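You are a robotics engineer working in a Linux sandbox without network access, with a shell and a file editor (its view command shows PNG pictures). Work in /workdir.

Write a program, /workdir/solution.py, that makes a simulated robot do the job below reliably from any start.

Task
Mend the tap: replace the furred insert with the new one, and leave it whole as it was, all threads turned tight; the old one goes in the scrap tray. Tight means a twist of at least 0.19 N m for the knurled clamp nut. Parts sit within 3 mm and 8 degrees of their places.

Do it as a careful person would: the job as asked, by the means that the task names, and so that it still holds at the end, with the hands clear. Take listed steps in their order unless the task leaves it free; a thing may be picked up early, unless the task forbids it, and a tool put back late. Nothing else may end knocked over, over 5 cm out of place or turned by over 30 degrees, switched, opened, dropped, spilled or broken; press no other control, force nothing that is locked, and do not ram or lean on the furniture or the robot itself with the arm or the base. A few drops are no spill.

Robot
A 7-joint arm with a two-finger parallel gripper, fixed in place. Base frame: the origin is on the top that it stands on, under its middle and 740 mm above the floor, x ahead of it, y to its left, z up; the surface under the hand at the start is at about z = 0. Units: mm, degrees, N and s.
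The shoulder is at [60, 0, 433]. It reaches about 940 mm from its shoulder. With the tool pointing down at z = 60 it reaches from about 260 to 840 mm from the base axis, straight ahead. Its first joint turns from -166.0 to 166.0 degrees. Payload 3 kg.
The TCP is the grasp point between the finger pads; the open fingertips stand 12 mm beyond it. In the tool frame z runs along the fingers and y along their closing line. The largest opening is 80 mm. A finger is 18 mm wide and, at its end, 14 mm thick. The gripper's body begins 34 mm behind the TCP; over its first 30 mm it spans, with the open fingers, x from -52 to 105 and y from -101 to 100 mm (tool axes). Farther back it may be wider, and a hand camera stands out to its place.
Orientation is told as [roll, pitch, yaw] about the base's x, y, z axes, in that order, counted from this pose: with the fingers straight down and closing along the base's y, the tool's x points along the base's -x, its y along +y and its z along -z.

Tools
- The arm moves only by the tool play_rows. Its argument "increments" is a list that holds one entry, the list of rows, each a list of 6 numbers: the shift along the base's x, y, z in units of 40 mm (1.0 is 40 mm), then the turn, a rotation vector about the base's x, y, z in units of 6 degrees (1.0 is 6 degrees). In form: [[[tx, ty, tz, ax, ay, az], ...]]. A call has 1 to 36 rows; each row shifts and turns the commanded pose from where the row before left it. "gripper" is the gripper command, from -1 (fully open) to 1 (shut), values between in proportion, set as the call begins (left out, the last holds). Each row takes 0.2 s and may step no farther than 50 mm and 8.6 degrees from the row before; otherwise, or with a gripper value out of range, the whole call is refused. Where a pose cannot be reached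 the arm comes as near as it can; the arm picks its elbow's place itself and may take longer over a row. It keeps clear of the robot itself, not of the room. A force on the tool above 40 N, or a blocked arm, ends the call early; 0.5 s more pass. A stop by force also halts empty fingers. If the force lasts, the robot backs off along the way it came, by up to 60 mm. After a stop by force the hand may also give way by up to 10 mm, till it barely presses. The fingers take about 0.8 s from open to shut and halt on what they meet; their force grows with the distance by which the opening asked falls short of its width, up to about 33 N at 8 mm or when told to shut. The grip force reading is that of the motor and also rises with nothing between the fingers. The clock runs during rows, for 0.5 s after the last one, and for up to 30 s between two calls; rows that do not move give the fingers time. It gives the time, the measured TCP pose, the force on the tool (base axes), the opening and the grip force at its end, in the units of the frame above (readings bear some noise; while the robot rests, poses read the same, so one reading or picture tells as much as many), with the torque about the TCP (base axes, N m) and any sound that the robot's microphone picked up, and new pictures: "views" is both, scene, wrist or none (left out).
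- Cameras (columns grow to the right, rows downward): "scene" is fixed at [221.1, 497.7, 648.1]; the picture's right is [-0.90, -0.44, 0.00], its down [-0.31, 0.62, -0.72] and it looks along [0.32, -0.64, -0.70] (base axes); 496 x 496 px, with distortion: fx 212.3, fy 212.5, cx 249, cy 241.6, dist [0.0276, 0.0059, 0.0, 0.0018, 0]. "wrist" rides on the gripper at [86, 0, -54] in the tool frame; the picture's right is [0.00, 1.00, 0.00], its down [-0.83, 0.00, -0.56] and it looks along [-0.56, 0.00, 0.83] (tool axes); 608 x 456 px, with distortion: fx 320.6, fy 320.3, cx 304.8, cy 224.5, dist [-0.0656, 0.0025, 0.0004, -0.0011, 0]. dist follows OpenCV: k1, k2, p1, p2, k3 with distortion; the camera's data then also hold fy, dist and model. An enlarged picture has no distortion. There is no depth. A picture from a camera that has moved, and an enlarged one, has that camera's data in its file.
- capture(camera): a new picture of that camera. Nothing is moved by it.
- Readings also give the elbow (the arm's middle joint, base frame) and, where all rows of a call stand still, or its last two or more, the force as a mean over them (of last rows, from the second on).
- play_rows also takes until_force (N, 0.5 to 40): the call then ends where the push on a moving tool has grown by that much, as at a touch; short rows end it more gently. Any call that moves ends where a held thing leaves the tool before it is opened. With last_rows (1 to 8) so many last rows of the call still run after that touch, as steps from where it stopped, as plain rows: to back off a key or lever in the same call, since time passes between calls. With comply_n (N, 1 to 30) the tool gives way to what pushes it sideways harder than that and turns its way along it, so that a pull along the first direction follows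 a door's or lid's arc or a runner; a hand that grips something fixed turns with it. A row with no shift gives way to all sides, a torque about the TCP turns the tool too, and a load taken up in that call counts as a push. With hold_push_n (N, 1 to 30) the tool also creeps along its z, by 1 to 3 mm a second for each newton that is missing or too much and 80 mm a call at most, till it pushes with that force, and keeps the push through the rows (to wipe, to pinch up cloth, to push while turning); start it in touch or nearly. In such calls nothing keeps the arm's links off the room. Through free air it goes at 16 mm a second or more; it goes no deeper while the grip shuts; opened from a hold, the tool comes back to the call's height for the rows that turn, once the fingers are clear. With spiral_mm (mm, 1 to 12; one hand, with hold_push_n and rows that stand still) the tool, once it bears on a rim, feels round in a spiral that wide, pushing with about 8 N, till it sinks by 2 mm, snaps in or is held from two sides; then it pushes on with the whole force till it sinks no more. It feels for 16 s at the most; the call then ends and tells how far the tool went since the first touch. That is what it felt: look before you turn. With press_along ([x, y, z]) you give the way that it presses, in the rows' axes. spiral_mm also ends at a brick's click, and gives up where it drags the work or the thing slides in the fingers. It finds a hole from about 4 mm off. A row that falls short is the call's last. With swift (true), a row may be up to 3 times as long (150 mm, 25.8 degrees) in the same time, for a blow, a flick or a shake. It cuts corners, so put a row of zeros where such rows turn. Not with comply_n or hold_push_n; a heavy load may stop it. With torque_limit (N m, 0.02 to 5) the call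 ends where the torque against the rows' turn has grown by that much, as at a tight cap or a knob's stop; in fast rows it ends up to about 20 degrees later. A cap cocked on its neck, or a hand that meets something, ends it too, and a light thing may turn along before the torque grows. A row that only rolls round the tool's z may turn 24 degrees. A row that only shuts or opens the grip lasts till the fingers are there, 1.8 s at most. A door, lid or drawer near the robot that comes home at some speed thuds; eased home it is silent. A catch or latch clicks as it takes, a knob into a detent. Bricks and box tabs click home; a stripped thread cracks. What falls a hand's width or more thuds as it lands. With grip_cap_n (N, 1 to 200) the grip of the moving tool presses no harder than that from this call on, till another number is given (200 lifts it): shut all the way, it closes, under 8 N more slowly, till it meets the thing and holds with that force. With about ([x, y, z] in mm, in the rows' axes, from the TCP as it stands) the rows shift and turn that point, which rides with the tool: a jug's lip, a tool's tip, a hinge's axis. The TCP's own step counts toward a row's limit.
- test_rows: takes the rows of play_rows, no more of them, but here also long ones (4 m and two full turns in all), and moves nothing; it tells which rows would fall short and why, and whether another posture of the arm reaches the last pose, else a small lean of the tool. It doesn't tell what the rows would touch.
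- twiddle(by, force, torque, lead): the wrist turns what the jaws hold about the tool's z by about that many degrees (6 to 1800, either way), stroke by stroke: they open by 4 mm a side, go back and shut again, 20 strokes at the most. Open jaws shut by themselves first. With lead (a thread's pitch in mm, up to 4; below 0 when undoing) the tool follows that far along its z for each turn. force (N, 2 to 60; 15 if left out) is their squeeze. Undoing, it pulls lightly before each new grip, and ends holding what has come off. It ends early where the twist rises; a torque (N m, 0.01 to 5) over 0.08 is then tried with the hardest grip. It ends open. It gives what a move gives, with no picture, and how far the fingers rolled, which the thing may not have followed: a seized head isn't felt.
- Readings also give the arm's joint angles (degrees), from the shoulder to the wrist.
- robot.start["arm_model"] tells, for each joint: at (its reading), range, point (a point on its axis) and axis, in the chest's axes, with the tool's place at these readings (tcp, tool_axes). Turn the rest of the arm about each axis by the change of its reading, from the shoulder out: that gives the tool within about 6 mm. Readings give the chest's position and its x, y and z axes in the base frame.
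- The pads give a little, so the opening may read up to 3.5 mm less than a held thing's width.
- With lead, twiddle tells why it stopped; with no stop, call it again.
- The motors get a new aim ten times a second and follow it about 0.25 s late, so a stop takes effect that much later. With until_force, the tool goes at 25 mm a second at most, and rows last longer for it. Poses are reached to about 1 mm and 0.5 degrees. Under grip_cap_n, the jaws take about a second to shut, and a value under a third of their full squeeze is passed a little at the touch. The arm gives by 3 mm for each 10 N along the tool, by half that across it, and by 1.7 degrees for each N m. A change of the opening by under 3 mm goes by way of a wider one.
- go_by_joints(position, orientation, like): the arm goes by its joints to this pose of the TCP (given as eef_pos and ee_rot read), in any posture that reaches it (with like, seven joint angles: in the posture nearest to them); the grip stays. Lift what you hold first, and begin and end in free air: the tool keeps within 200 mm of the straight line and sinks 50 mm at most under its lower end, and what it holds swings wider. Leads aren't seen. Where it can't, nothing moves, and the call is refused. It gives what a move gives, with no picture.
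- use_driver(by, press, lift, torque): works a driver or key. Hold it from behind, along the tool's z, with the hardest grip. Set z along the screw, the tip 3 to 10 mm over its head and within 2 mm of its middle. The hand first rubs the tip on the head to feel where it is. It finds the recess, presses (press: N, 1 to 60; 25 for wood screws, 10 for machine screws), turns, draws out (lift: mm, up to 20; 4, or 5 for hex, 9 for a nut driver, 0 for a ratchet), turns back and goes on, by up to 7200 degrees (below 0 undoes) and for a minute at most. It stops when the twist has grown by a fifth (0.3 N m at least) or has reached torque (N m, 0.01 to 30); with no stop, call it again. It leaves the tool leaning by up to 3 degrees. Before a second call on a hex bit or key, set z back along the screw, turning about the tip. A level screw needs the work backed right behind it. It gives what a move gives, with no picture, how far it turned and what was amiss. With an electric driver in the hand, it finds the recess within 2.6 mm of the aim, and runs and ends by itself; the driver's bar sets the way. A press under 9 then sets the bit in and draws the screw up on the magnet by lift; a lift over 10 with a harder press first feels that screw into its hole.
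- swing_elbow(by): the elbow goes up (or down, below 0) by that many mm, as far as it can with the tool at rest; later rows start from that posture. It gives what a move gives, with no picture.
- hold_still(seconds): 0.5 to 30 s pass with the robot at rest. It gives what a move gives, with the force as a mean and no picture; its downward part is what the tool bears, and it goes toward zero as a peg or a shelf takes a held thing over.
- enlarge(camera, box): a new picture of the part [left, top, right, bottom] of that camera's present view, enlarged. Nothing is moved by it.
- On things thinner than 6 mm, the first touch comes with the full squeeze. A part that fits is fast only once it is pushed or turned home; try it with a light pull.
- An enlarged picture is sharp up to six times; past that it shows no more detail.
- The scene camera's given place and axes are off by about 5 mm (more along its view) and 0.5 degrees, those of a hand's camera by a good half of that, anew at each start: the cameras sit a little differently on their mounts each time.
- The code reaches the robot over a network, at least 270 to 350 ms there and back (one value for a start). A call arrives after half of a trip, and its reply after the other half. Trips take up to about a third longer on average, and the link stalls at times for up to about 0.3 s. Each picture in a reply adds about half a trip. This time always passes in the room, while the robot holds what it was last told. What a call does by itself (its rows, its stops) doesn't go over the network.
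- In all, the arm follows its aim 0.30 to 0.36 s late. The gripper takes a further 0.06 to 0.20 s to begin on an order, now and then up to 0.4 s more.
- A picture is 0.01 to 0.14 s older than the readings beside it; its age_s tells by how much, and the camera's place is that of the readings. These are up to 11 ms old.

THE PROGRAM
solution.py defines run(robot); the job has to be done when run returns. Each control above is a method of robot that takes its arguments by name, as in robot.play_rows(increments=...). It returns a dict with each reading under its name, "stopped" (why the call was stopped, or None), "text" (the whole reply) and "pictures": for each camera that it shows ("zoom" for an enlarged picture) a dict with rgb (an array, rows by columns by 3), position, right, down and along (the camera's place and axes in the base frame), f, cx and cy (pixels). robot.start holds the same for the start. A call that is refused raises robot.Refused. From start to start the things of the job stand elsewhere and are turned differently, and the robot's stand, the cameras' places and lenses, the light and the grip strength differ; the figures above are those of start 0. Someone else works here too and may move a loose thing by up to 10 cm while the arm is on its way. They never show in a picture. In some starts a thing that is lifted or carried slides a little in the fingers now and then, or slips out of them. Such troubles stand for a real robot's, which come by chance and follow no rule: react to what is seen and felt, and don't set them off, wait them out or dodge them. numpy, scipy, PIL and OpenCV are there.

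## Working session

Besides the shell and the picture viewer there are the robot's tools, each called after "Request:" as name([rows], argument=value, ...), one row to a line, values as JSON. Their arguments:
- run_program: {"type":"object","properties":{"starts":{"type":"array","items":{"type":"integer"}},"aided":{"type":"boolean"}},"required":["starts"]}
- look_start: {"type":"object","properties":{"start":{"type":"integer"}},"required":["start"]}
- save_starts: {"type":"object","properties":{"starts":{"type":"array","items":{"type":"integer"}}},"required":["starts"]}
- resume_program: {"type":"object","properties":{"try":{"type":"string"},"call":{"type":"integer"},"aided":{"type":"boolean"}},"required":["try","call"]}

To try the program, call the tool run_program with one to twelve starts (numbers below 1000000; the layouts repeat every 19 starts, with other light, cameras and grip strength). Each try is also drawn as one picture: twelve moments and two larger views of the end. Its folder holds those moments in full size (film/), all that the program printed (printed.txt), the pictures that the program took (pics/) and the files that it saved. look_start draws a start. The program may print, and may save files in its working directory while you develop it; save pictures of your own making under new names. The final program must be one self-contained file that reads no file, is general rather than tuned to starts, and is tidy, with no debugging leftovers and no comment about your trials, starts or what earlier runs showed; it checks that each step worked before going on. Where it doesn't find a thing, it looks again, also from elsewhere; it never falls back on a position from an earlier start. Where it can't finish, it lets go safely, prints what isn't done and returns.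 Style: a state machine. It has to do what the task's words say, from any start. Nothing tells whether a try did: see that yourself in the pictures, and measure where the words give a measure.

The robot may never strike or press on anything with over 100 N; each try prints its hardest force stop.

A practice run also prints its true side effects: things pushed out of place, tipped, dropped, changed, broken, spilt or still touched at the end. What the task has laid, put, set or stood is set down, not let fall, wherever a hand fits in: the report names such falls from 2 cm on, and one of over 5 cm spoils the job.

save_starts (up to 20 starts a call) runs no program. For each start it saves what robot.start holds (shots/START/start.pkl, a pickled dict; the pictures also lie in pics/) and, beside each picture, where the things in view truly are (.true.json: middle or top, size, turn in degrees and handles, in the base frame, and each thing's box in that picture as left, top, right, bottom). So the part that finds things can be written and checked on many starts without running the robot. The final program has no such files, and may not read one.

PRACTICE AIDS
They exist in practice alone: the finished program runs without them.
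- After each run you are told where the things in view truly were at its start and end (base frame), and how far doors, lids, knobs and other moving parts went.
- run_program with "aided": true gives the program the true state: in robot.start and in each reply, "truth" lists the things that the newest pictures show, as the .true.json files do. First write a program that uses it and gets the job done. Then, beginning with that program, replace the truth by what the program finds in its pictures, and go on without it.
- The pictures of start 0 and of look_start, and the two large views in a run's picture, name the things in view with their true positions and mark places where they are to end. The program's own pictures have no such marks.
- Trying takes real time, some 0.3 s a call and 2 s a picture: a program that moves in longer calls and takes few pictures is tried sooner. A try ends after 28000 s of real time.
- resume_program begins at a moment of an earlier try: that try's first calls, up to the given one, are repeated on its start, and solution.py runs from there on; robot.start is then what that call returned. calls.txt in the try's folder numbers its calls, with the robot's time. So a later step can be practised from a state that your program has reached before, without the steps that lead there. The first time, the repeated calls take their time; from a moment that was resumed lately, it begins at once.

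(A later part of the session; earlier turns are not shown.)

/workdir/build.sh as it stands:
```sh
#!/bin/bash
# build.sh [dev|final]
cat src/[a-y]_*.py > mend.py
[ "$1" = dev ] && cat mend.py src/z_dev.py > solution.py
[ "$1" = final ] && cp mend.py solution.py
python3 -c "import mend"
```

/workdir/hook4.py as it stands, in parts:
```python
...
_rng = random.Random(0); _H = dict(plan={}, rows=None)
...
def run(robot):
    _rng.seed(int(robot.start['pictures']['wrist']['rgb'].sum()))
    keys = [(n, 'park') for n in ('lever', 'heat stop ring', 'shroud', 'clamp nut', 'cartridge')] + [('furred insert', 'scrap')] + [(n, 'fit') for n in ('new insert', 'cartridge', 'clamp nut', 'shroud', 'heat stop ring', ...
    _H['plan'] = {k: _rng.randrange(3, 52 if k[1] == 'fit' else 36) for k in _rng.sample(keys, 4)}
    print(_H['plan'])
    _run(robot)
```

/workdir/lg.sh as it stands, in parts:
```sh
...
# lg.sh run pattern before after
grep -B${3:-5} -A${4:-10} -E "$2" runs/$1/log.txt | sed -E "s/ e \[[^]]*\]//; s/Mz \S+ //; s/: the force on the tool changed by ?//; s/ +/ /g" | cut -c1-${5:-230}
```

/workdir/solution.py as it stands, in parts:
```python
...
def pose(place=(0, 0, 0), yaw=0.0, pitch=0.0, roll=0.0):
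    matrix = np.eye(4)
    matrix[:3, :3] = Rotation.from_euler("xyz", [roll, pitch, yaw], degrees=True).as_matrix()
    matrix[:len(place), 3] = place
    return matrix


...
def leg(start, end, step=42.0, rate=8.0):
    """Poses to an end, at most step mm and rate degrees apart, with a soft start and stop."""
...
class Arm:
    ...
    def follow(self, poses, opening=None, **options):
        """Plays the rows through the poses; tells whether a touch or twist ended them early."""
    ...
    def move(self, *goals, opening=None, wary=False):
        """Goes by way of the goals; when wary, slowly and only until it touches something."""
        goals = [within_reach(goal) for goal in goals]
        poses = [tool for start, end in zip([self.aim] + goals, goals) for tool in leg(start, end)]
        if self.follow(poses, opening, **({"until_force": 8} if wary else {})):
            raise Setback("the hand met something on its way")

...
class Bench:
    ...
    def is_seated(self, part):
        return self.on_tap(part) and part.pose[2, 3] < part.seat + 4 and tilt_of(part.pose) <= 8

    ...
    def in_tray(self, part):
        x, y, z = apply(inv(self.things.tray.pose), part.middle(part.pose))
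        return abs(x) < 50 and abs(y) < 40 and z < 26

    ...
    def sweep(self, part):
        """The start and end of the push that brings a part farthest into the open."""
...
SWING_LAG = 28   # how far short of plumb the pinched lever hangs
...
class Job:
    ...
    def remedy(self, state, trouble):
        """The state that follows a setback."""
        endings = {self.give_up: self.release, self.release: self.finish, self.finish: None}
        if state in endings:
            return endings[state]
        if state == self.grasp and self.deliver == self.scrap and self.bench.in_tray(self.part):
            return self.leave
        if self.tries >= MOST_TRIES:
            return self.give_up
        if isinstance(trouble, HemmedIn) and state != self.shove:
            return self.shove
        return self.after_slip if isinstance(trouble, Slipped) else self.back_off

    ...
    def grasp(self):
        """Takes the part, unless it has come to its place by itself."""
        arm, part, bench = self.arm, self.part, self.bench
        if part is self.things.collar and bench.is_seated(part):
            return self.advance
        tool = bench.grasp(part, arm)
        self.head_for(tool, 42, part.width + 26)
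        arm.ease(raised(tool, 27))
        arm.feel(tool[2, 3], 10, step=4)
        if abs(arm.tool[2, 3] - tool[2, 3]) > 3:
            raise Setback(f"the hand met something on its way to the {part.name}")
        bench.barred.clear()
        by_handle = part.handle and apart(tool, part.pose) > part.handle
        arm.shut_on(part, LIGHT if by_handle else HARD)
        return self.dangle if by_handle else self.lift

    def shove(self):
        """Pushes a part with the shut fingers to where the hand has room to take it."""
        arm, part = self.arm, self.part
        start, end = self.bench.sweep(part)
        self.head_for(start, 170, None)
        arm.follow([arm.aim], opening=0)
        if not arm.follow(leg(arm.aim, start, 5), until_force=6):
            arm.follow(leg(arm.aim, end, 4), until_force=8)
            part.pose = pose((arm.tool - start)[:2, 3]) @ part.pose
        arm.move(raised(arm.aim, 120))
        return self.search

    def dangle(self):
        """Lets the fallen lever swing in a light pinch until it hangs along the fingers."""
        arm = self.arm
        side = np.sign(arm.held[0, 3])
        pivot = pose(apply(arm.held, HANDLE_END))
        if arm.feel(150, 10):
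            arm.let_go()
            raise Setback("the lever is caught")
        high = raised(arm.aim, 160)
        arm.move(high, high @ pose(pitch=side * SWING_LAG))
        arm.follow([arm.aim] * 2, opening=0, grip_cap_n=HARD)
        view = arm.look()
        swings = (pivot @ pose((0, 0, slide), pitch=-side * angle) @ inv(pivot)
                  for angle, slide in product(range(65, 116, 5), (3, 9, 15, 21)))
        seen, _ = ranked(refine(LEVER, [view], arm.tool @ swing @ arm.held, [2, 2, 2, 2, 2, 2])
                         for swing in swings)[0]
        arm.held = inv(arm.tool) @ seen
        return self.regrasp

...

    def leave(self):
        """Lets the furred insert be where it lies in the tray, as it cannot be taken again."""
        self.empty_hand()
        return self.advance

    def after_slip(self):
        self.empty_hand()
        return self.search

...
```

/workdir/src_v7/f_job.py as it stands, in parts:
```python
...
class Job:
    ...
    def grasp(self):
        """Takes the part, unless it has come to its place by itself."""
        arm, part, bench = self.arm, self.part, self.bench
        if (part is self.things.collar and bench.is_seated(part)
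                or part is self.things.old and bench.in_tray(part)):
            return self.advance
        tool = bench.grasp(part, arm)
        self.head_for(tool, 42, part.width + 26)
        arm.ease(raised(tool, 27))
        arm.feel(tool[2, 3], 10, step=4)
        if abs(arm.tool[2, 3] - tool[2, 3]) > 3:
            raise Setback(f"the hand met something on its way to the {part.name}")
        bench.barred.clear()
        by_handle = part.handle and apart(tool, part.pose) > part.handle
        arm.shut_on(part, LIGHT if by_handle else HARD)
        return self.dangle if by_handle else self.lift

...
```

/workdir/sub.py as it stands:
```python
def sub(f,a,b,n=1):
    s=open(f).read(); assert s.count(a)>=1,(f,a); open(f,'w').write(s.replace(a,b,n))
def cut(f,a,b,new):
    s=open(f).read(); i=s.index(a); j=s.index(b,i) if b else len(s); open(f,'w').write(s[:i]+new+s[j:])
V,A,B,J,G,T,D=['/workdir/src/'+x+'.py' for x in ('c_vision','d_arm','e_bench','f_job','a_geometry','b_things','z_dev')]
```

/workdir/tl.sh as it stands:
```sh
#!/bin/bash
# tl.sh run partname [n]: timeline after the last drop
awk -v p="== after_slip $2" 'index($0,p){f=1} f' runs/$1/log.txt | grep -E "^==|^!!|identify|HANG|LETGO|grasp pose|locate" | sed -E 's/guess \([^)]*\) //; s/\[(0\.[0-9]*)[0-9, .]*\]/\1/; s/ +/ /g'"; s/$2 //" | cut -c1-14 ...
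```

```bash
cd /workdir; python3 - <<'E'
from sub import *
sub(J,'''        if state == self.grasp and self.deliver == self.scrap and self.bench.in_tray(self.part):
            return self.leave
''','')
cut(J,'    def leave(self):','    def after_slip(self):','')
sub(D," leave "," ")
sub(J,'''        if part is self.things.collar and bench.is_seated(part):
            return self.advance
''','''        if (part is self.things.collar and bench.is_seated(part)
                or part is self.things.old and bench.in_tray(part) and self.tries > 4):
            return self.advance
''')
sub(J,'''        arm, part = self.arm, self.part
        start, end = self.bench.sweep(part)
''','''        arm, part = self.arm, self.part
        if part is self.things.old and self.bench.in_tray(part):
            return self.advance
        start, end = self.bench.sweep(part)
''')
sub(J,'''        arm.move(high, high @ pose(pitch=side * SWING_LAG))
''','''        arm.follow(leg(arm.aim, high, 15) + leg(high, high @ pose(pitch=side * SWING_LAG), 15, 4))
''')
sub('hook4.py',"    print(_H['plan'])","""    if _rng.random() < 0.35: _H['plan'][('clamp nut', 'park')] = _rng.randrange(2, 9)
    if _rng.random() < 0.35: _H['plan'][('furred insert', 'scrap')] = _rng.randrange(20, 32)
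    print(_H['plan'])""")
E
./build.sh dev; cat hook4.py >> solution.py
```

```text
(no output)
```

Request:
run_program(starts=[2,8,3,10,6,4,5,11,12,13,15,17], aided=true)

```text
start 2: the program ran to its end; ended at 1031 s after 498 calls; force stops 0; side effects: none; picture: runs/057_start2/film.png
truly, at the start (base frame, mm): new insert middle [335.0, 77.0, 14.0], turned -111.0 degrees; tap shroud middle [570.0, -78.0, 121.0], turned 180.0 degrees; heat stop ring middle [570.0, -78.0, 160.0], turned -180.0 degrees; tap lever middle [533.0, -78.0, 176.0], turned 180.0 degrees; scrap tray top [260.0, -108.0, 4.0], turned 180.0 degrees
truly, at the end (base frame, mm): tap shroud middle [571.0, -79.0, 121.0], turned -180.0 degrees; tap lever middle [533.0, -78.0, 175.0], turned 179.0 degrees; furred insert middle [259.0, -115.0, 18.0], turned 60.0 degrees; scrap tray top [260.0, -108.0, 4.0], turned -180.0 degrees; leaflet middle [327.0, -308.0, 133.0], turned 177.0 degrees
{('cartridge', 'park'): 23, ('heat stop ring', 'park'): 26, ('new insert', 'fit'): 11, ('lever', 'park'): 18, ('clamp nut', 'park'): 2}
DROP ('lever', 'park') park (545.4 78.2 171.3 y-171.1 t6.8) off 158
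Setback: practice
DROP ('heat stop ring', 'park') park (468.9 77.8 64.0 y-168.9 t0.1) off 186
Setback: practice
DROP ('clamp nut', 'park') lift (569.9 -77.6 116.4 y59.8 t0.4) off 0
Setback: practice
Setback: the clamp nut is caught
DROP ('cartridge', 'park') park (723.5 61.1 42.9 y-174.6 t0.2) off 207
Setback: practice
DROP ('new insert', 'fit') fit (338.0 79.5 114.7 y69.2 t0.1) off 280
Setback: practice
end 1031.3 calls 498 left 0

start 8: the program ran to its end; ended at 912 s after 443 calls; force stops 0; side effects: none; picture: runs/057_start8/film.png
truly, at the start (base frame, mm): new insert middle [244.0, 434.0, 14.0], turned 134.0 degrees; tap shroud middle [278.0, 620.0, 121.0], turned -90.0 degrees; heat stop ring middle [278.0, 620.0, 160.0], turned -90.0 degrees; tap lever middle [278.0, 583.0, 176.0], turned -90.0 degrees; scrap tray top [308.0, 310.0, 4.0], turned -90.0 degrees
truly, at the end (base frame, mm): tap shroud middle [278.0, 621.0, 121.0], turned -90.0 degrees; heat stop ring middle [278.0, 621.0, 161.0], turned -91.0 degrees; tap lever middle [277.0, 584.0, 175.0], turned -90.0 degrees; furred insert middle [309.0, 311.0, 18.0], turned 29.0 degrees; scrap tray top [308.0, 310.0, 4.0], turned -90.0 degrees
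{('heat stop ring', 'fit'): 48, ('cartridge', 'park'): 30, ('new insert', 'fit'): 33, ('lever', 'fit'): 46, ('furred insert', 'scrap'): 21}
Setback: the lever slipped from the fingers
Setback: the hand has no room at the lever
DROP ('cartridge', 'park') park (44.4 686.5 34.4 y-13.9 t0.3) off 243
Setback: practice
DROP ('furred insert', 'scrap') scrap (307.3 310.4 69.9 y-60.1 t0.1) off 311
Setback: practice
DROP ('new insert', 'fit') fit (278.6 619.6 88.0 y89.9 t0.4) off 1
  caught again
end 911.9 calls 443 left 0

start 3: the program ran to its end; ended at 936 s after 448 calls; force stops 0; side effects: none; picture: runs/057_start3/film.png
truly, at the start (base frame, mm): new insert middle [653.0, 414.0, 14.0], turned 62.0 degrees; tap shroud middle [355.0, 324.0, 121.0], turned 45.0 degrees; tap lever middle [381.0, 350.0, 176.0], turned 45.0 degrees; scrap tray top [553.0, 564.0, 4.0], turned 45.0 degrees
truly, at the end (base frame, mm): tap shroud middle [355.0, 324.0, 121.0], turned 46.0 degrees; heat stop ring middle [355.0, 323.0, 161.0], turned 45.0 degrees; tap lever middle [381.0, 350.0, 175.0], turned 46.0 degrees; furred insert middle [554.0, 563.0, 18.0], turned 59.0 degrees; scrap tray top [553.0, 564.0, 4.0], turned 45.0 degrees; leaflet middle [357.0, 695.0, 133.0], turned 63.0 degrees
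{('cartridge', 'fit'): 41, ('shroud', 'fit'): 29, ('cartridge', 'park'): 20, ('clamp nut', 'fit'): 39}
DROP ('cartridge', 'park') park (151.9 388.9 71.4 y1.9 t0.3) off 213
Setback: practice
Setback: the new insert did not go home
Setback: the new insert did not go home
Setback: the new insert did not go home
Setback: the fingers did not close on the clamp nut
DROP ('clamp nut', 'fit') fit (355.3 324.6 197.9 y139.7 t0.2) off 1
Setback: practice
Setback: the clamp nut is caught
DROP ('shroud', 'fit') fit (355.3 323.4 174.0 y45.6 t0.1) off 1
Setback: practice
end 936.2 calls 448 left 0

start 10: the program ran to its end; ended at 950 s after 466 calls; force stops 0; side effects: none; picture: runs/057_start10/film.png
truly, at the start (base frame, mm): new insert middle [512.0, 261.0, 14.0], turned -48.0 degrees; tap shroud middle [635.0, 171.0, 121.0], turned -135.0 degrees; heat stop ring middle [635.0, 171.0, 160.0], turned -135.0 degrees; tap lever middle [609.0, 145.0, 176.0], turned -135.0 degrees; scrap tray top [437.0, -69.0, 4.0], turned -135.0 degrees
truly, at the end (base frame, mm): tap shroud middle [635.0, 171.0, 121.0], turned 95.0 degrees; heat stop ring middle [635.0, 170.0, 161.0], turned 20.0 degrees; tap lever middle [609.0, 144.0, 175.0], turned -135.0 degrees; furred insert middle [438.0, -69.0, 18.0], turned 150.0 degrees; scrap tray top [437.0, -69.0, 4.0], turned -135.0 degrees; leaflet middle [662.0, -193.0, 133.0], turned -121.0 degrees
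{('shroud', 'park'): 31, ('heat stop ring', 'park'): 7, ('clamp nut', 'fit'): 13, ('heat stop ring', 'fit'): 10, ('furred insert', 'scrap'): 31}
DROP ('heat stop ring', 'park') lift (633.8 172.7 184.7 y-135.3 t0.0) off 2
Setback: practice
DROP ('shroud', 'park') park (419.3 123.9 205.9 y-144.2 t0.1) off 221
Setback: practice
DROP ('furred insert', 'scrap') scrap (436.0 -68.4 36.7 y149.8 t0.0) off 312
Setback: practice
DROP ('clamp nut', 'fit') fit (549.5 432.4 197.3 y109.4 t0.0) off 275
Setback: practice
Setback: the shroud slipped from the fingers
DROP ('heat stop ring', 'fit') fit (462.4 149.6 128.3 y155.1 t0.0) off 174
Setback: practice
end 949.5 calls 466 left 0

start 6: the program ran to its end; ended at 880 s after 430 calls; force stops 0; side effects: none; picture: runs/057_start6/film.png
truly, at the start (base frame, mm): new insert middle [431.0, -175.0, 14.0], turned 51.0 degrees; tap shroud middle [454.0, -423.0, 121.0], turned 135.0 degrees; heat stop ring middle [454.0, -423.0, 160.0], turned 135.0 degrees; tap lever middle [428.0, -397.0, 176.0], turned 135.0 degrees; scrap tray top [214.0, -225.0, 4.0], turned 135.0 degrees; leaflet middle [85.0, -428.0, 133.0], turned 154.0 degrees
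truly, at the end (base frame, mm): tap shroud middle [454.0, -423.0, 121.0], turned 135.0 degrees; tap lever middle [428.0, -398.0, 175.0], turned 135.0 degrees; furred insert middle [213.0, -226.0, 18.0], turned 150.0 degrees; scrap tray top [214.0, -225.0, 4.0], turned 135.0 degrees; leaflet middle [85.0, -428.0, 133.0], turned 154.0 degrees
{('clamp nut', 'fit'): 12, ('furred insert', 'scrap'): 31, ('new insert', 'fit'): 27, ('heat stop ring', 'park'): 34}
DROP ('heat stop ring', 'park') park (367.5 -252.7 56.9 y65.6 t0.2) off 192
Setback: practice
DROP ('furred insert', 'scrap') scrap (214.0 -224.2 67.3 y149.9 t0.1) off 312
Setback: practice
DROP ('new insert', 'fit') fit (454.6 -422.2 113.3 y-44.3 t0.3) off 1
Setback: practice
DROP ('clamp nut', 'fit') fit (669.1 -268.0 187.5 y18.4 t0.0) off 265
Setback: practice
end 879.6 calls 430 left 0

start 4: the program ran to its end; ended at 1141 s after 492 calls; force stops 0; side effects: none; picture: runs/057_start4/film.png
truly, at the start (base frame, mm): new insert middle [332.0, -108.0, 14.0], turned -124.0 degrees; tap shroud middle [419.0, -458.0, 121.0], turned 135.0 degrees; tap lever middle [393.0, -432.0, 176.0], turned 135.0 degrees; scrap tray top [419.0, -254.0, 4.0], turned 82.0 degrees
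truly, at the end (base frame, mm): tap shroud middle [419.0, -458.0, 121.0], turned 135.0 degrees; heat stop ring middle [419.0, -457.0, 160.0], turned -102.0 degrees; tap lever middle [394.0, -432.0, 176.0], turned 135.0 degrees; furred insert middle [417.0, -255.0, 18.0], turned 105.0 degrees; scrap tray top [419.0, -254.0, 4.0], turned 82.0 degrees; scrap tray middle [419.0, -254.0, 13.0], turned 82.0 degrees
{('cartridge', 'fit'): 49, ('clamp nut', 'fit'): 8, ('cartridge', 'park'): 30, ('heat stop ring', 'fit'): 11, ('clamp nut', 'park'): 6}
Setback: the clamp nut slipped from the fingers
Setback: the clamp nut is caught
DROP ('cartridge', 'park') park (662.0 -318.3 20.3 y137.2 t0.3) off 281
Setback: practice
DROP ('cartridge', 'fit') fit (415.4 -456.9 115.3 y134.3 t0.3) off 3
  caught again
Setback: the cartridge did not go home
Setback: the cartridge did not go home
Setback: the cartridge did not go home
Setback: the cartridge did not go home
Setback: the cartridge did not go home
Setback: the cartridge did not go home
Setback: the cartridge did not go home
Setback: the cartridge did not go home
Setback: the cartridge did not go home
DROP ('clamp nut', 'fit') fit (584.6 -272.5 35.8 y19.5 t0.1) off 249
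Setback: practice
DROP ('heat stop ring', 'fit') fit (258.9 -332.4 163.2 y120.8 t0.1) off 203
Setback: practice
end 1141.3 calls 492 left 0

start 5: the program ran to its end; ended at 1154 s after 521 calls; force stops 0; side effects: none; picture: runs/057_start5/film.png
truly, at the start (base frame, mm): new insert middle [71.0, 600.0, 14.0], turned 70.0 degrees; tap shroud middle [143.0, 536.0, 121.0], turned 45.0 degrees; heat stop ring middle [143.0, 536.0, 160.0], turned 45.0 degrees; tap lever middle [169.0, 562.0, 176.0], turned 45.0 degrees; scrap tray top [341.0, 776.0, 4.0], turned 45.0 degrees
truly, at the end (base frame, mm): tap shroud middle [142.0, 536.0, 121.0], turned 46.0 degrees; heat stop ring middle [142.0, 536.0, 161.0], turned 85.0 degrees; tap lever middle [169.0, 563.0, 175.0], turned 45.0 degrees; furred insert middle [344.0, 766.0, 18.0], turned 16.0 degrees; scrap tray top [341.0, 777.0, 4.0], turned 45.0 degrees
{('lever', 'fit'): 34, ('shroud', 'park'): 3, ('clamp nut', 'fit'): 14, ('heat stop ring', 'fit'): 6}
DROP ('shroud', 'park') lift (143.4 535.7 101.5 y45.1 t0.0) off 1
Setback: practice
Setback: the fingers did not close on the new insert
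DROP ('clamp nut', 'fit') fit (-12.7 451.5 198.5 y-74.0 t0.1) off 177
Setback: practice
DROP ('heat stop ring', 'fit') fit (237.7 452.4 24.9 y38.4 t0.0) off 126
Setback: practice
DROP ('lever', 'fit') fit (138.7 522.1 197.9 y60.6 t0.6) off 14
Setback: practice
end 1153.9 calls 521 left 0

start 11: the program ran to its end; ended at 1139 s after 527 calls; force stops 0; side effects: none; picture: runs/057_start11/film.png
truly, at the start (base frame, mm): new insert middle [312.0, 557.0, 14.0], turned 147.0 degrees; tap shroud middle [143.0, 465.0, 121.0], turned 45.0 degrees; tap lever middle [169.0, 491.0, 176.0], turned 45.0 degrees; scrap tray top [341.0, 706.0, 4.0], turned 45.0 degrees
truly, at the end (base frame, mm): tap shroud middle [143.0, 466.0, 121.0], turned 45.0 degrees; heat stop ring middle [142.0, 465.0, 160.0], turned 24.0 degrees; tap lever middle [169.0, 491.0, 176.0], turned 43.0 degrees; furred insert middle [340.0, 707.0, 18.0], turned 60.0 degrees; scrap tray top [341.0, 706.0, 4.0], turned 45.0 degrees; leaflet middle [105.0, 719.0, 133.0], turned 45.0 degrees
{('lever', 'fit'): 15, ('shroud', 'fit'): 26, ('heat stop ring', 'fit'): 32, ('lever', 'park'): 12, ('clamp nut', 'park'): 3}
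DROP ('lever', 'park') park (167.3 391.6 203.2 y57.3 t4.9) off 78
Setback: practice
Setback: the lever slipped from the fingers
Setback: the lever slipped from the fingers
DROP ('clamp nut', 'park') lift (142.3 464.2 119.5 y-74.7 t0.2) off 1
Setback: practice
Setback: the clamp nut is caught
DROP ('shroud', 'fit') fit (143.1 465.6 198.4 y44.9 t0.2) off 0
Setback: practice
DROP ('heat stop ring', 'fit') fit (142.7 464.6 176.5 y44.9 t0.1) off 1
Setback: practice
Setback: the lever slipped from the fingers
end 1138.8 calls 527 left 0

start 12: the program ran to its end; ended at 901 s after 428 calls; force stops 0; side effects: none; picture: runs/057_start12/film.png
truly, at the start (base frame, mm): new insert middle [353.0, -294.0, 14.0], turned 79.0 degrees; tap shroud middle [419.0, -458.0, 121.0], turned 135.0 degrees; heat stop ring middle [419.0, -458.0, 160.0], turned 135.0 degrees; tap lever middle [393.0, -432.0, 176.0], turned 135.0 degrees; scrap tray top [178.0, -260.0, 4.0], turned 135.0 degrees; leaflet middle [-40.0, -384.0, 133.0], turned 149.0 degrees; scrap tray middle [178.0, -260.0, 13.0], turned 135.0 degrees
truly, at the end (base frame, mm): tap shroud middle [419.0, -458.0, 121.0], turned -75.0 degrees; tap lever middle [393.0, -433.0, 175.0], turned 134.0 degrees; furred insert middle [179.0, -259.0, 18.0], turned 0.0 degrees; scrap tray top [178.0, -260.0, 4.0], turned 135.0 degrees
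{('lever', 'park'): 29, ('clamp nut', 'park'): 5, ('heat stop ring', 'park'): 6, ('shroud', 'park'): 35, ('furred insert', 'scrap'): 25}
DROP ('lever', 'park') park (515.2 -333.8 42.1 y143.7 t7.0) off 158
Setback: practice
DROP ('heat stop ring', 'park') lift (419.6 -456.8 180.2 y135.2 t0.0) off 2
Setback: practice
DROP ('shroud', 'park') park (422.6 -602.9 102.9 y150.9 t0.3) off 145
Setback: practice
DROP ('clamp nut', 'park') lift (418.7 -457.7 129.0 y15.2 t0.4) off 0
Setback: practice
Setback: the clamp nut is caught
DROP ('furred insert', 'scrap') scrap (245.6 -322.3 256.7 y60.2 t0.1) off 220
Setback: practice
end 900.8 calls 428 left 0

start 13: the program ran to its end; ended at 1035 s after 487 calls; force stops 0; side effects: none; picture: runs/057_start13/film.png
truly, at the start (base frame, mm): new insert middle [103.0, 402.0, 14.0], turned 95.0 degrees; tap shroud middle [178.0, 620.0, 121.0], turned -90.0 degrees; tap lever middle [178.0, 583.0, 176.0], turned -90.0 degrees; scrap tray top [208.0, 310.0, 4.0], turned -90.0 degrees; leaflet middle [433.0, 353.0, 133.0], turned -92.0 degrees; scrap tray middle [208.0, 310.0, 13.0], turned -90.0 degrees
truly, at the end (base frame, mm): tap shroud middle [178.0, 620.0, 121.0], turned -172.0 degrees; tap lever middle [178.0, 584.0, 175.0], turned -90.0 degrees; furred insert middle [211.0, 310.0, 18.0], turned 165.0 degrees; scrap tray top [208.0, 310.0, 4.0], turned -90.0 degrees; leaflet middle [433.0, 353.0, 133.0], turned -92.0 degrees
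{('clamp nut', 'fit'): 11, ('new insert', 'fit'): 38, ('shroud', 'fit'): 17, ('heat stop ring', 'fit'): 28, ('clamp nut', 'park'): 5}
DROP ('clamp nut', 'park') lift (177.6 620.0 128.8 y149.8 t0.6) off 0
Setback: practice
Setback: the clamp nut is caught
Setback: the fingers did not close on the new insert
DROP ('new insert', 'fit') park (33.2 445.1 25.8 y-161.5 t0.1) off 227
Setback: practice
DROP ('clamp nut', 'fit') fit (-41.8 503.7 162.5 y152.2 t0.1) off 249
Setback: practice
DROP ('shroud', 'fit') fit (35.5 605.6 197.7 y-82.8 t0.2) off 143
Setback: practice
DROP ('heat stop ring', 'fit') fit (177.6 619.0 179.0 y-90.1 t0.1) off 1
Setback: practice
end 1034.8 calls 487 left 0

start 15: the program ran to its end; ended at 1342 s after 713 calls; force stops 0; side effects: none; picture: runs/057_start15/film.png
truly, at the start (base frame, mm): new insert middle [404.0, 21.0, 14.0], turned 51.0 degrees; tap shroud middle [570.0, -78.0, 121.0], turned -180.0 degrees; tap lever middle [533.0, -78.0, 176.0], turned 180.0 degrees; scrap tray top [260.0, -108.0, 4.0], turned -180.0 degrees
truly, at the end (base frame, mm): new insert middle [570.0, -78.0, 102.0], turned 0.0 degrees; tap shroud middle [909.0, -322.0, 28.0], turned 116.0 degrees; heat stop ring middle [680.0, 93.0, 4.0], turned -24.0 degrees; tap lever middle [509.0, 72.0, 11.0], turned -171.0 degrees; knurled clamp nut middle [713.0, -81.0, 24.0], turned 86.0 degrees; furred insert middle [261.0, -115.0, 18.0], turned -15.0 degrees; scrap tray top [260.0, -108.0, 4.0], turned 180.0 degrees; leaflet middle [201.0, -352.0, 133.0], turned -179.0 degrees
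{('cartridge', 'fit'): 24, ('clamp nut', 'fit'): 37, ('furred insert', 'scrap'): 25, ('heat stop ring', 'park'): 28}
Setback: the heat stop ring slipped from the fingers
DROP ('furred insert', 'scrap') scrap (324.4 -135.4 113.7 y52.9 t0.4) off 252
Setback: practice
DROP ('cartridge', 'fit') fit (569.5 -77.5 123.3 y-179.5 t0.3) off 1
Setback: practice
DROP ('clamp nut', 'fit') fit (568.7 -78.1 186.0 y159.9 t0.1) off 1
Setback: practice
Setback: the clamp nut was not found
Setback: the clamp nut was not found
Setback: the clamp nut was not found
Not done: fit the clamp nut; fit the shroud; fit the heat stop ring; fit the lever
end 1341.6 calls 713 left 4

start 17: the program ran to its end; ended at 1233 s after 581 calls; force stops 0; side effects: none; picture: runs/057_start17/film.png
truly, at the start (base frame, mm): new insert middle [526.0, -332.0, 14.0], turned -122.0 degrees; tap shroud middle [454.0, -423.0, 121.0], turned 135.0 degrees; heat stop ring middle [454.0, -423.0, 160.0], turned 135.0 degrees; tap lever middle [428.0, -397.0, 176.0], turned 135.0 degrees; scrap tray top [380.0, -192.0, 4.0], turned 148.0 degrees; leaflet middle [48.0, -472.0, 133.0], turned 141.0 degrees
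truly, at the end (base frame, mm): tap shroud middle [454.0, -423.0, 121.0], turned 135.0 degrees; tap lever middle [428.0, -397.0, 176.0], turned 136.0 degrees; furred insert middle [382.0, -194.0, 18.0], turned 179.0 degrees; scrap tray top [381.0, -192.0, 4.0], turned 148.0 degrees; scrap tray middle [381.0, -192.0, 13.0], turned 148.0 degrees
{('furred insert', 'scrap'): 18, ('cartridge', 'park'): 5, ('new insert', 'fit'): 43, ('heat stop ring', 'fit'): 39, ('clamp nut', 'park'): 8}
DROP ('clamp nut', 'park') lift (453.2 -421.9 144.5 y15.1 t0.1) off 1
Setback: practice
DROP ('cartridge', 'park') lift (455.8 -423.8 130.6 y135.0 t0.0) off 2
Setback: practice
Setback: the hand has no room at the cartridge
Setback: the hand has no room at the cartridge
Setback: the hand has no room at the cartridge
DROP ('furred insert', 'scrap') scrap (381.8 -190.6 111.1 y164.9 t0.1) off 243
Setback: practice
DROP ('heat stop ring', 'fit') fit (453.2 -424.3 155.9 y134.9 t0.1) off 2
  caught again
Setback: the heat stop ring did not go home
Setback: the heat stop ring did not go home
Setback: the lever slipped from the fingers
end 1232.4 calls 581 left 0
```

```bash
cd /workdir; ./tl.sh 057_start15 "clamp nut" 12; ls runs/057_start15/*search_nut*.png | head -8; echo; grep -B12 -A0 "new insert did not go home" runs/057_start3/log.txt | grep -vE "pic" | sed -E "s/ j [-0-9 ]*//; s/: the force on the tool changed by ?//; s/\['stops.*//; s/Mz \S+ //; s/ +/ /g" | cut -c1-190 | head -50; grep -E "locate(_held)? (furred|new)" runs/057_start3/log.txt | cut -c1-200
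```

```text
== after_slip tries 1
 identify -> None 0.16 TRUE [713.0, -81.0, 24.0] y86.0 t90
 identify -> None 0.27 TRUE [713.0, -81.0, 24.0] y86.0 t90
 identify -> None 0.24 TRUE [713.0, -81.0, 24.0] y86.0 t90
 identify -> None 0.07 TRUE [713.0, -81.0, 24.0] y86.0 t90
 identify -> None [] TRUE [713.0, -81.0, 24.0] y86.0 t90
 identify -> None 0.33 TRUE [713.0, -81.0, 24.0] y86.0 t90
 identify -> None 0.09 TRUE [713.0, -81.0, 24.0] y86.0 t90
 identify -> None 0.24 TRUE [713.0, -81.0, 24.0] y86.0 t90
 identify -> None 0.22 TRUE [713.0, -81.0, 24.0] y86.0 t90
!! Setback the was not found
 grasp pose (568.6 -78.2 242.5 y39.9 t0.1) twist 49 room 49
runs/057_start15/067_search_nutz.png
runs/057_start15/068_search_nutz.png
runs/057_start15/069_search_nutz.png
runs/057_start15/070_search_nutz.png
runs/057_start15/071_search_nut.png
runs/057_start15/072_search_nut.png
runs/057_start15/073_search_nut.png
runs/057_start15/074_search_nut.png

195 n6 {'until_f': 15} t 392.1 p [653.4, 413.0, 49.9] e [ 0.2 -0.6 0.4] r [-0.1, -0.1, 77.1] F [-0.8, 0.4, -0.6] w 33.6 f 28.0
== fit new insert tries 0
196 n15 t 396.1 p [356.9, 320.8, 141.4] e [ 2. -2.8 0.9] r [-0.1, -0.3, 60.3] F [0.4, -0.3, 0.1] w 33.2 f 26.6
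 locate_held new insert guess (356.9 320.7 115.9 y45.0 t0.2) -> None [0.41, 0.44] TRUE [357.0, 321.0, 123.0] y49.0 t0
198 n5 t 398.7 p [356.8, 322.8, 131.3] e [ 1.9 -0.8 2.8] r [-0.2, -0.3, 60.3] F [-0.8, -0.1, 5.4] w 33.2 f 26.7
199 n3 t 400.3 p [355.8, 323.4, 130.2] e [ 0.9 -0.2 1.7] r [-0.3, -0.1, 60.1] F [0.4, -2.7, 10.3] w 33.2 f 26.6
200 n3 t 402.0 p [353.6, 323.8, 125.2] e [-1.3 0.2 -3.3] r [0.4, 0.0, 60.8] F [1.2, -1.1, 0.2] w 33.3 f 26.6
201 n8 {'until_f': 5} t 403.8 p [354.6, 323.8, 119.7] e [ 0.7 0. 13.2] r [0.3, -0.1, 60.7] F [2.4, -0.6, -0.9] w 33.3 f 26.5STOP stopped in row 5
202 n6 {'until_f': 10} t 405.4 p [354.6, 323.6, 119.4] e [ 0.7 -0.2 12.9] r [0.4, 0.0, 60.7] F [1.0, -0.7, 0.5] w 33.3 f 26.9STOP stopped in row 4
203 n10 {'hold_pu': 6, 'spiral_': 3} t 419.9 p [355.0, 323.0, 119.1] e [ 1.1 -0.8 -0.3] r [1.4, -0.4, 60.4] F [1.1, -0.8, 0.3] w 33.3 f 26.7STOP stopped in row 10: it sank and bears again, o
204 n6 {'until_f': 5} t 421.4 p [355.0, 323.1, 119.1] e [ 0. 0.1 12.6] r [1.5, -0.4, 60.5] F [-0.3, 0.3, 0.8] w 33.3 f 26.7STOP stopped in row 3
!! Setback the new insert did not go home
== back_off new insert tries 1
== lift new insert tries 1
205 n6 {'until_f': 15} t 423.6 p [355.2, 323.4, 143.5] e [ 0.2 0.4 -0.6] r [1.5, -0.4, 60.5] F [0.0, 0.8, 0.0] w 33.3 f 26.6
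== fit new insert tries 1
206 n4 t 425.4 p [354.3, 323.9, 140.7] e [-0.6 0.3 0.2] r [-0.2, 0.0, 60.5] F [0.0, 0.2, -0.7] w 33.3 f 26.9
 locate_held new insert guess (354.3 323.7 115.2 y45.2 t0.2) -> None [0.51, 0.47] TRUE [355.0, 324.0, 124.0] y49.0 t1
208 n5 t 428.0 p [355.7, 323.6, 129.4] e [0.8 0. 0.9] r [-0.1, 0.0, 60.5] F [0.4, 0.5, -0.4] w 33.3 f 27.1
209 n9 {'until_f': 5} t 430.2 p [354.5, 323.9, 119.3] e [-0.6 0.3 12.8] r [-0.1, -0.1, 60.5] F [0.5, 0.2, 0.4] w 33.3 f 26.6STOP stopped in row 7
210 n6 {'until_f': 10} t 431.9 p [354.7, 323.8, 118.9] e [-0.4 0.2 12.4] r [-0.1, -0.1, 60.5] F [-0.4, -0.9, 1.7] w 33.2 f 26.6STOP stopped in row 4
211 n10 {'hold_pu': 6, 'spiral_': 3} t 438.5 p [354.7, 323.1, 118.8] e [-0.4 -0.5 -0.1] r [0.3, -0.4, 60.1] F [-0.1, 1.9, 0.2] w 33.2 f 27.2STOP stopped in row 10: it sank and bears again, o
212 n6 {'until_f': 5} t 439.9 p [354.7, 323.1, 118.8] e [ 0. 0. 12.3] r [0.3, -0.4, 60.1] F [0.1, 0.5, 1.2] w 33.2 f 26.7STOP stopped in row 3
!! Setback the new insert did not go home
== back_off new insert tries 2
== lift new insert tries 2
213 n7 {'until_f': 15} t 442.3 p [354.4, 322.9, 144.7] e [-0.3 -0.2 0.9] r [0.3, -0.4, 60.1] F [0.3, -0.5, -0.3] w 33.2 f 27.1
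== fit new insert tries 2
214 n4 t 444.1 p [355.0, 323.2, 140.4] e [ 0.2 -0.4 -0.1] r [-0.2, 0.1, 64.2] F [0.3, -0.4, 0.0] w 33.2 f 27.1
 locate_held new insert guess (355.0 322.9 114.9 y48.9 t0.3) -> (354.2 322.1 110.6 y50.8 t0.3) [0.91, 0.91] TRUE [355.0, 323.0, 124.0] y53.0 t1
216 n4 t 446.4 p [356.2, 323.9, 133.4] e [ 0.5 -0.4 0.6] r [-0.1, 0.1, 62.7] F [-0.4, 0.7, 0.3] w 33.2 f 27.1
217 n9 {'until_f': 5} t 448.1 p [355.8, 323.7, 129.3] e [-0.1 -0.5 18.5] r [-0.1, 0.1, 62.7] F [-0.6, 0.1, 0.4] w 33.2 f 26.7STOP stopped in row 4
218 n8 {'until_f': 10} t 449.5 p [355.7, 323.8, 129.0] e [-0.2 -0.4 18.2] r [-0.1, 0.1, 62.7] F [-1.0, -0.4, 0.5] w 33.3 f 26.6STOP stopped in row 3
219 n10 {'hold_pu': 6, 'spiral_': 3} t 452.8 p [355.5, 324.9, 122.7] e [-0.4 0.7 -6.3] r [0.0, -0.1, 62.0] F [0.4, 0.3, 0.8] w 33.3 f 27.4STOP stopped in row 10: it sank and bears again, or 
220 n5 {'until_f': 5} t 454.2 p [355.6, 325.2, 122.4] e [ 0.1 0.3 11.6] r [0.0, -0.2, 62.0] F [0.8, 1.2, -0.1] w 33.3 f 27.1STOP stopped in row 3
!! Setback the new insert did not go home
    locate furred insert guess (355.0 323.3 88.0 y45.1 t0.0) -> (354.6 323.3 88.0 y45.4 t0.0) [0.79, 0.18, 0.79] TRUE [355.0, 324.0, 102.0] y45.0 t0
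    locate furred insert guess (553.9 562.3 4.0 y59.7 t0.0) -> (554.1 562.4 4.0 y59.3 t0.0) [0.94, 0.26, 0.94] TRUE [554.0, 563.0, 18.0] y59.0 t0
    locate new insert guess (654.0 414.6 0.0 y61.0 t0.0) -> (653.3 413.6 0.0 y61.8 t0.0) [0.91, 0.14, 0.92] TRUE [653.0, 414.0, 14.0] y62.0 t0
    locate_held new insert guess (356.9 320.7 115.9 y45.0 t0.2) -> None [0.41, 0.44] TRUE [357.0, 321.0, 123.0] y49.0 t0
    locate_held new insert guess (354.3 323.7 115.2 y45.2 t0.2) -> None [0.51, 0.47] TRUE [355.0, 324.0, 124.0] y49.0 t1
    locate_held new insert guess (355.0 322.9 114.9 y48.9 t0.3) -> (354.2 322.1 110.6 y50.8 t0.3) [0.91, 0.91] TRUE [355.0, 323.0, 124.0] y53.0 t1
    locate_held new insert guess (353.8 323.8 115.5 y41.5 t0.1) -> (354.8 323.2 114.4 y43.4 t3.4) [0.7, 0.83] TRUE [355.0, 324.0, 129.0] y43.0 t4
    locate new insert guess (354.8 323.4 88.0 y41.4 t0.0) -> (354.7 323.5 88.0 y43.6 t0.0) [0.83, 0.49, 0.83] TRUE [355.0, 324.0, 102.0] y43.0 t0
```

```bash
cd /workdir; grep -E "locate(_held)? (cartridge|new)|cartridge did not go|identify cart" runs/057_start4/log.txt | cut -c1-200; grep -B1 "cartridge did not go" runs/057_start4/log.txt | grep -v '!!' | cut -c1-120
```

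```text
    locate cartridge guess (418.1 -457.9 110.0 y134.9 t0.0) -> (417.8 -457.6 110.0 y134.9 t0.0) [0.79, 0.37, 0.79] TRUE [418.0, -458.0, 146.0] y134.0 t0
    identify cartridge guess (661.4 -317.5 0.0 y0.0 t0.0) -> (661.6 -317.5 0.0 y47.8 t0.0) [0.68, 0.6, 0.14, 0.14, 0.13, 0.13] TRUE [662.0, -318.0, 36.0] y137.0 t0
    locate cartridge guess (257.6 -273.1 0.0 y21.2 t0.0) -> (257.2 -272.8 0.0 y21.2 t0.0) [0.86, 0.22, 0.86] TRUE [258.0, -273.0, 36.0] y111.0 t0
    locate new insert guess (332.4 -107.8 0.0 y57.7 t0.0) -> (331.7 -108.3 0.0 y56.0 t0.0) [0.88, 0.24, 0.92] TRUE [332.0, -108.0, 14.0] y-124.0 t0
    locate_held new insert guess (418.2 -458.0 114.8 y-45.0 t0.2) -> (418.1 -458.2 114.4 y-44.6 t0.2) [0.85, 0.86] TRUE [418.0, -458.0, 129.0] y135.0 t0
    locate new insert guess (418.5 -458.0 88.0 y-45.1 t0.0) -> (417.8 -457.7 88.0 y-45.2 t0.0) [0.81, 0.81] TRUE [418.0, -458.0, 102.0] y135.0 t0
    locate cartridge guess (257.2 -272.8 0.0 y21.2 t0.0) -> (256.9 -272.8 0.0 y21.2 t0.0) [0.77, 0.26, 0.79] TRUE [258.0, -273.0, 36.0] y111.0 t0
    locate_held cartridge guess (418.2 -458.2 131.4 y134.7 t0.1) -> (417.7 -457.7 131.0 y134.7 t0.1) [0.89, 0.94] TRUE [418.0, -458.0, 167.0] y-136.0 t0
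!! Setback the cartridge did not go home
    locate_held cartridge guess (417.6 -456.2 131.8 y45.9 t0.3) -> (421.0 -455.4 133.3 y45.9 t0.3) [0.7, 0.74] TRUE [421.0, -455.0, 170.0] y121.0 t0
!! Setback the cartridge did not go home
    locate_held cartridge guess (419.5 -456.5 131.3 y135.8 t0.3) -> (419.4 -456.7 131.9 y135.8 t0.3) [0.7, 0.78] TRUE [420.0, -457.0, 168.0] y-149.0 t0
!! Setback the cartridge did not go home
    locate_held cartridge guess (417.5 -456.0 132.1 y45.9 t0.5) -> (417.6 -456.3 132.2 y45.9 t0.5) [0.69, 0.75] TRUE [418.0, -456.0, 169.0] y121.0 t0
!! Setback the cartridge did not go home
    locate_held cartridge guess (414.6 -457.0 132.2 y138.6 t0.6) -> (414.3 -457.0 132.0 y138.6 t0.6) [0.73, 0.81] TRUE [415.0, -457.0, 168.0] y-147.0 t0
!! Setback the cartridge did not go home
    locate_held cartridge guess (418.6 -456.3 132.3 y50.0 t0.3) -> (418.6 -456.6 132.4 y56.0 t0.3) [0.71, 0.75] TRUE [419.0, -457.0, 169.0] y125.0 t0
!! Setback the cartridge did not go home
    locate_held cartridge guess (418.8 -458.3 132.0 y130.7 t0.3) -> (418.6 -458.7 132.6 y130.7 t0.3) [0.71, 0.78] TRUE [419.0, -458.0, 168.0] y-161.0 t1
!! Setback the cartridge did not go home
    locate_held cartridge guess (418.1 -456.4 133.0 y41.7 t0.4) -> (418.2 -456.4 132.1 y35.6 t0.4) [0.7, 0.79] TRUE [418.0, -457.0, 169.0] y110.0 t0
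!! Setback the cartridge did not go home
    locate_held cartridge guess (416.7 -457.5 131.2 y144.0 t0.6) -> (416.8 -457.2 131.7 y144.0 t0.6) [0.7, 0.79] TRUE [417.0, -457.0, 168.0] y-142.0 t1
!! Setback the cartridge did not go home
    locate_held cartridge guess (418.0 -456.8 132.1 y54.0 t0.2) -> (418.2 -456.9 131.8 y54.0 t0.2) [0.68, 0.79] TRUE [418.0, -457.0, 168.0] y128.0 t0
    locate cartridge guess (417.8 -457.7 110.0 y53.0 t0.0) -> (417.9 -457.7 110.0 y37.6 t0.0) [0.86, 0.5, 0.64] TRUE [418.0, -458.0, 146.0] y128.0 t0
250  n2 {'until_f': 5} t 523.0 p [417.1, -459.2, 160.5] e [ 0.8 -0.4 10.8] r [-0.6, 0.3, 104.7] F [0.7, 0.2, 1.3] Mz -0.
--
259  n5 {'until_f': 5} t 556.1 p [415.1, -459.9, 159.9] e [ 0.3  0.3 11.7] r [0.1, 0.4, 15.1] F [-1.1, -1.5, 1.8] Mz 0.0
--
268  n6 {'until_f': 5} t 589.1 p [417.4, -465.2, 160.5] e [-0.3  0.7 12.9] r [-0.5, 0.1, 104.6] F [0.5, 0.3, 1.9] Mz -0.
--
277  n6 {'until_f': 5} t 622.0 p [412.6, -458.1, 159.7] e [-0.1  0.  12.2] r [-0.1, -0.2, 16.2] F [0.4, -2.2, 1.3] Mz -0
--
286  n6 {'until_f': 5} t 655.2 p [418.7, -459.2, 160.2] e [ 0.7  1.  12.5] r [0.2, 0.1, 108.2] F [0.3, 0.6, 1.5] Mz 0.01
--
294  n5 {'until_f': 5} t 686.6 p [412.7, -457.9, 159.4] e [ 0.2 -0.4 11.8] r [-0.7, -0.2, 16.2] F [0.4, 0.1, 1.0] Mz 0.0
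--
302  n6 {'until_f': 5} t 717.7 p [417.8, -464.6, 160.3] e [-0.2  0.8 13.3] r [-0.2, 0.2, 94.7] F [-1.1, 0.3, -0.2] Mz -0
--
311  n6 {'until_f': 5} t 750.7 p [411.3, -460.6, 160.1] e [-0.3  0.4 12.2] r [-0.3, -0.3, 11.0] F [0.5, -1.0, 1.8] Mz -0
--
319  n6 {'until_f': 5} t 782.5 p [417.0, -459.1, 160.3] e [-0.3  0.6 12.9] r [0.5, 0.5, 113.6] F [-0.2, 0.1, 0.5] Mz -0.
```

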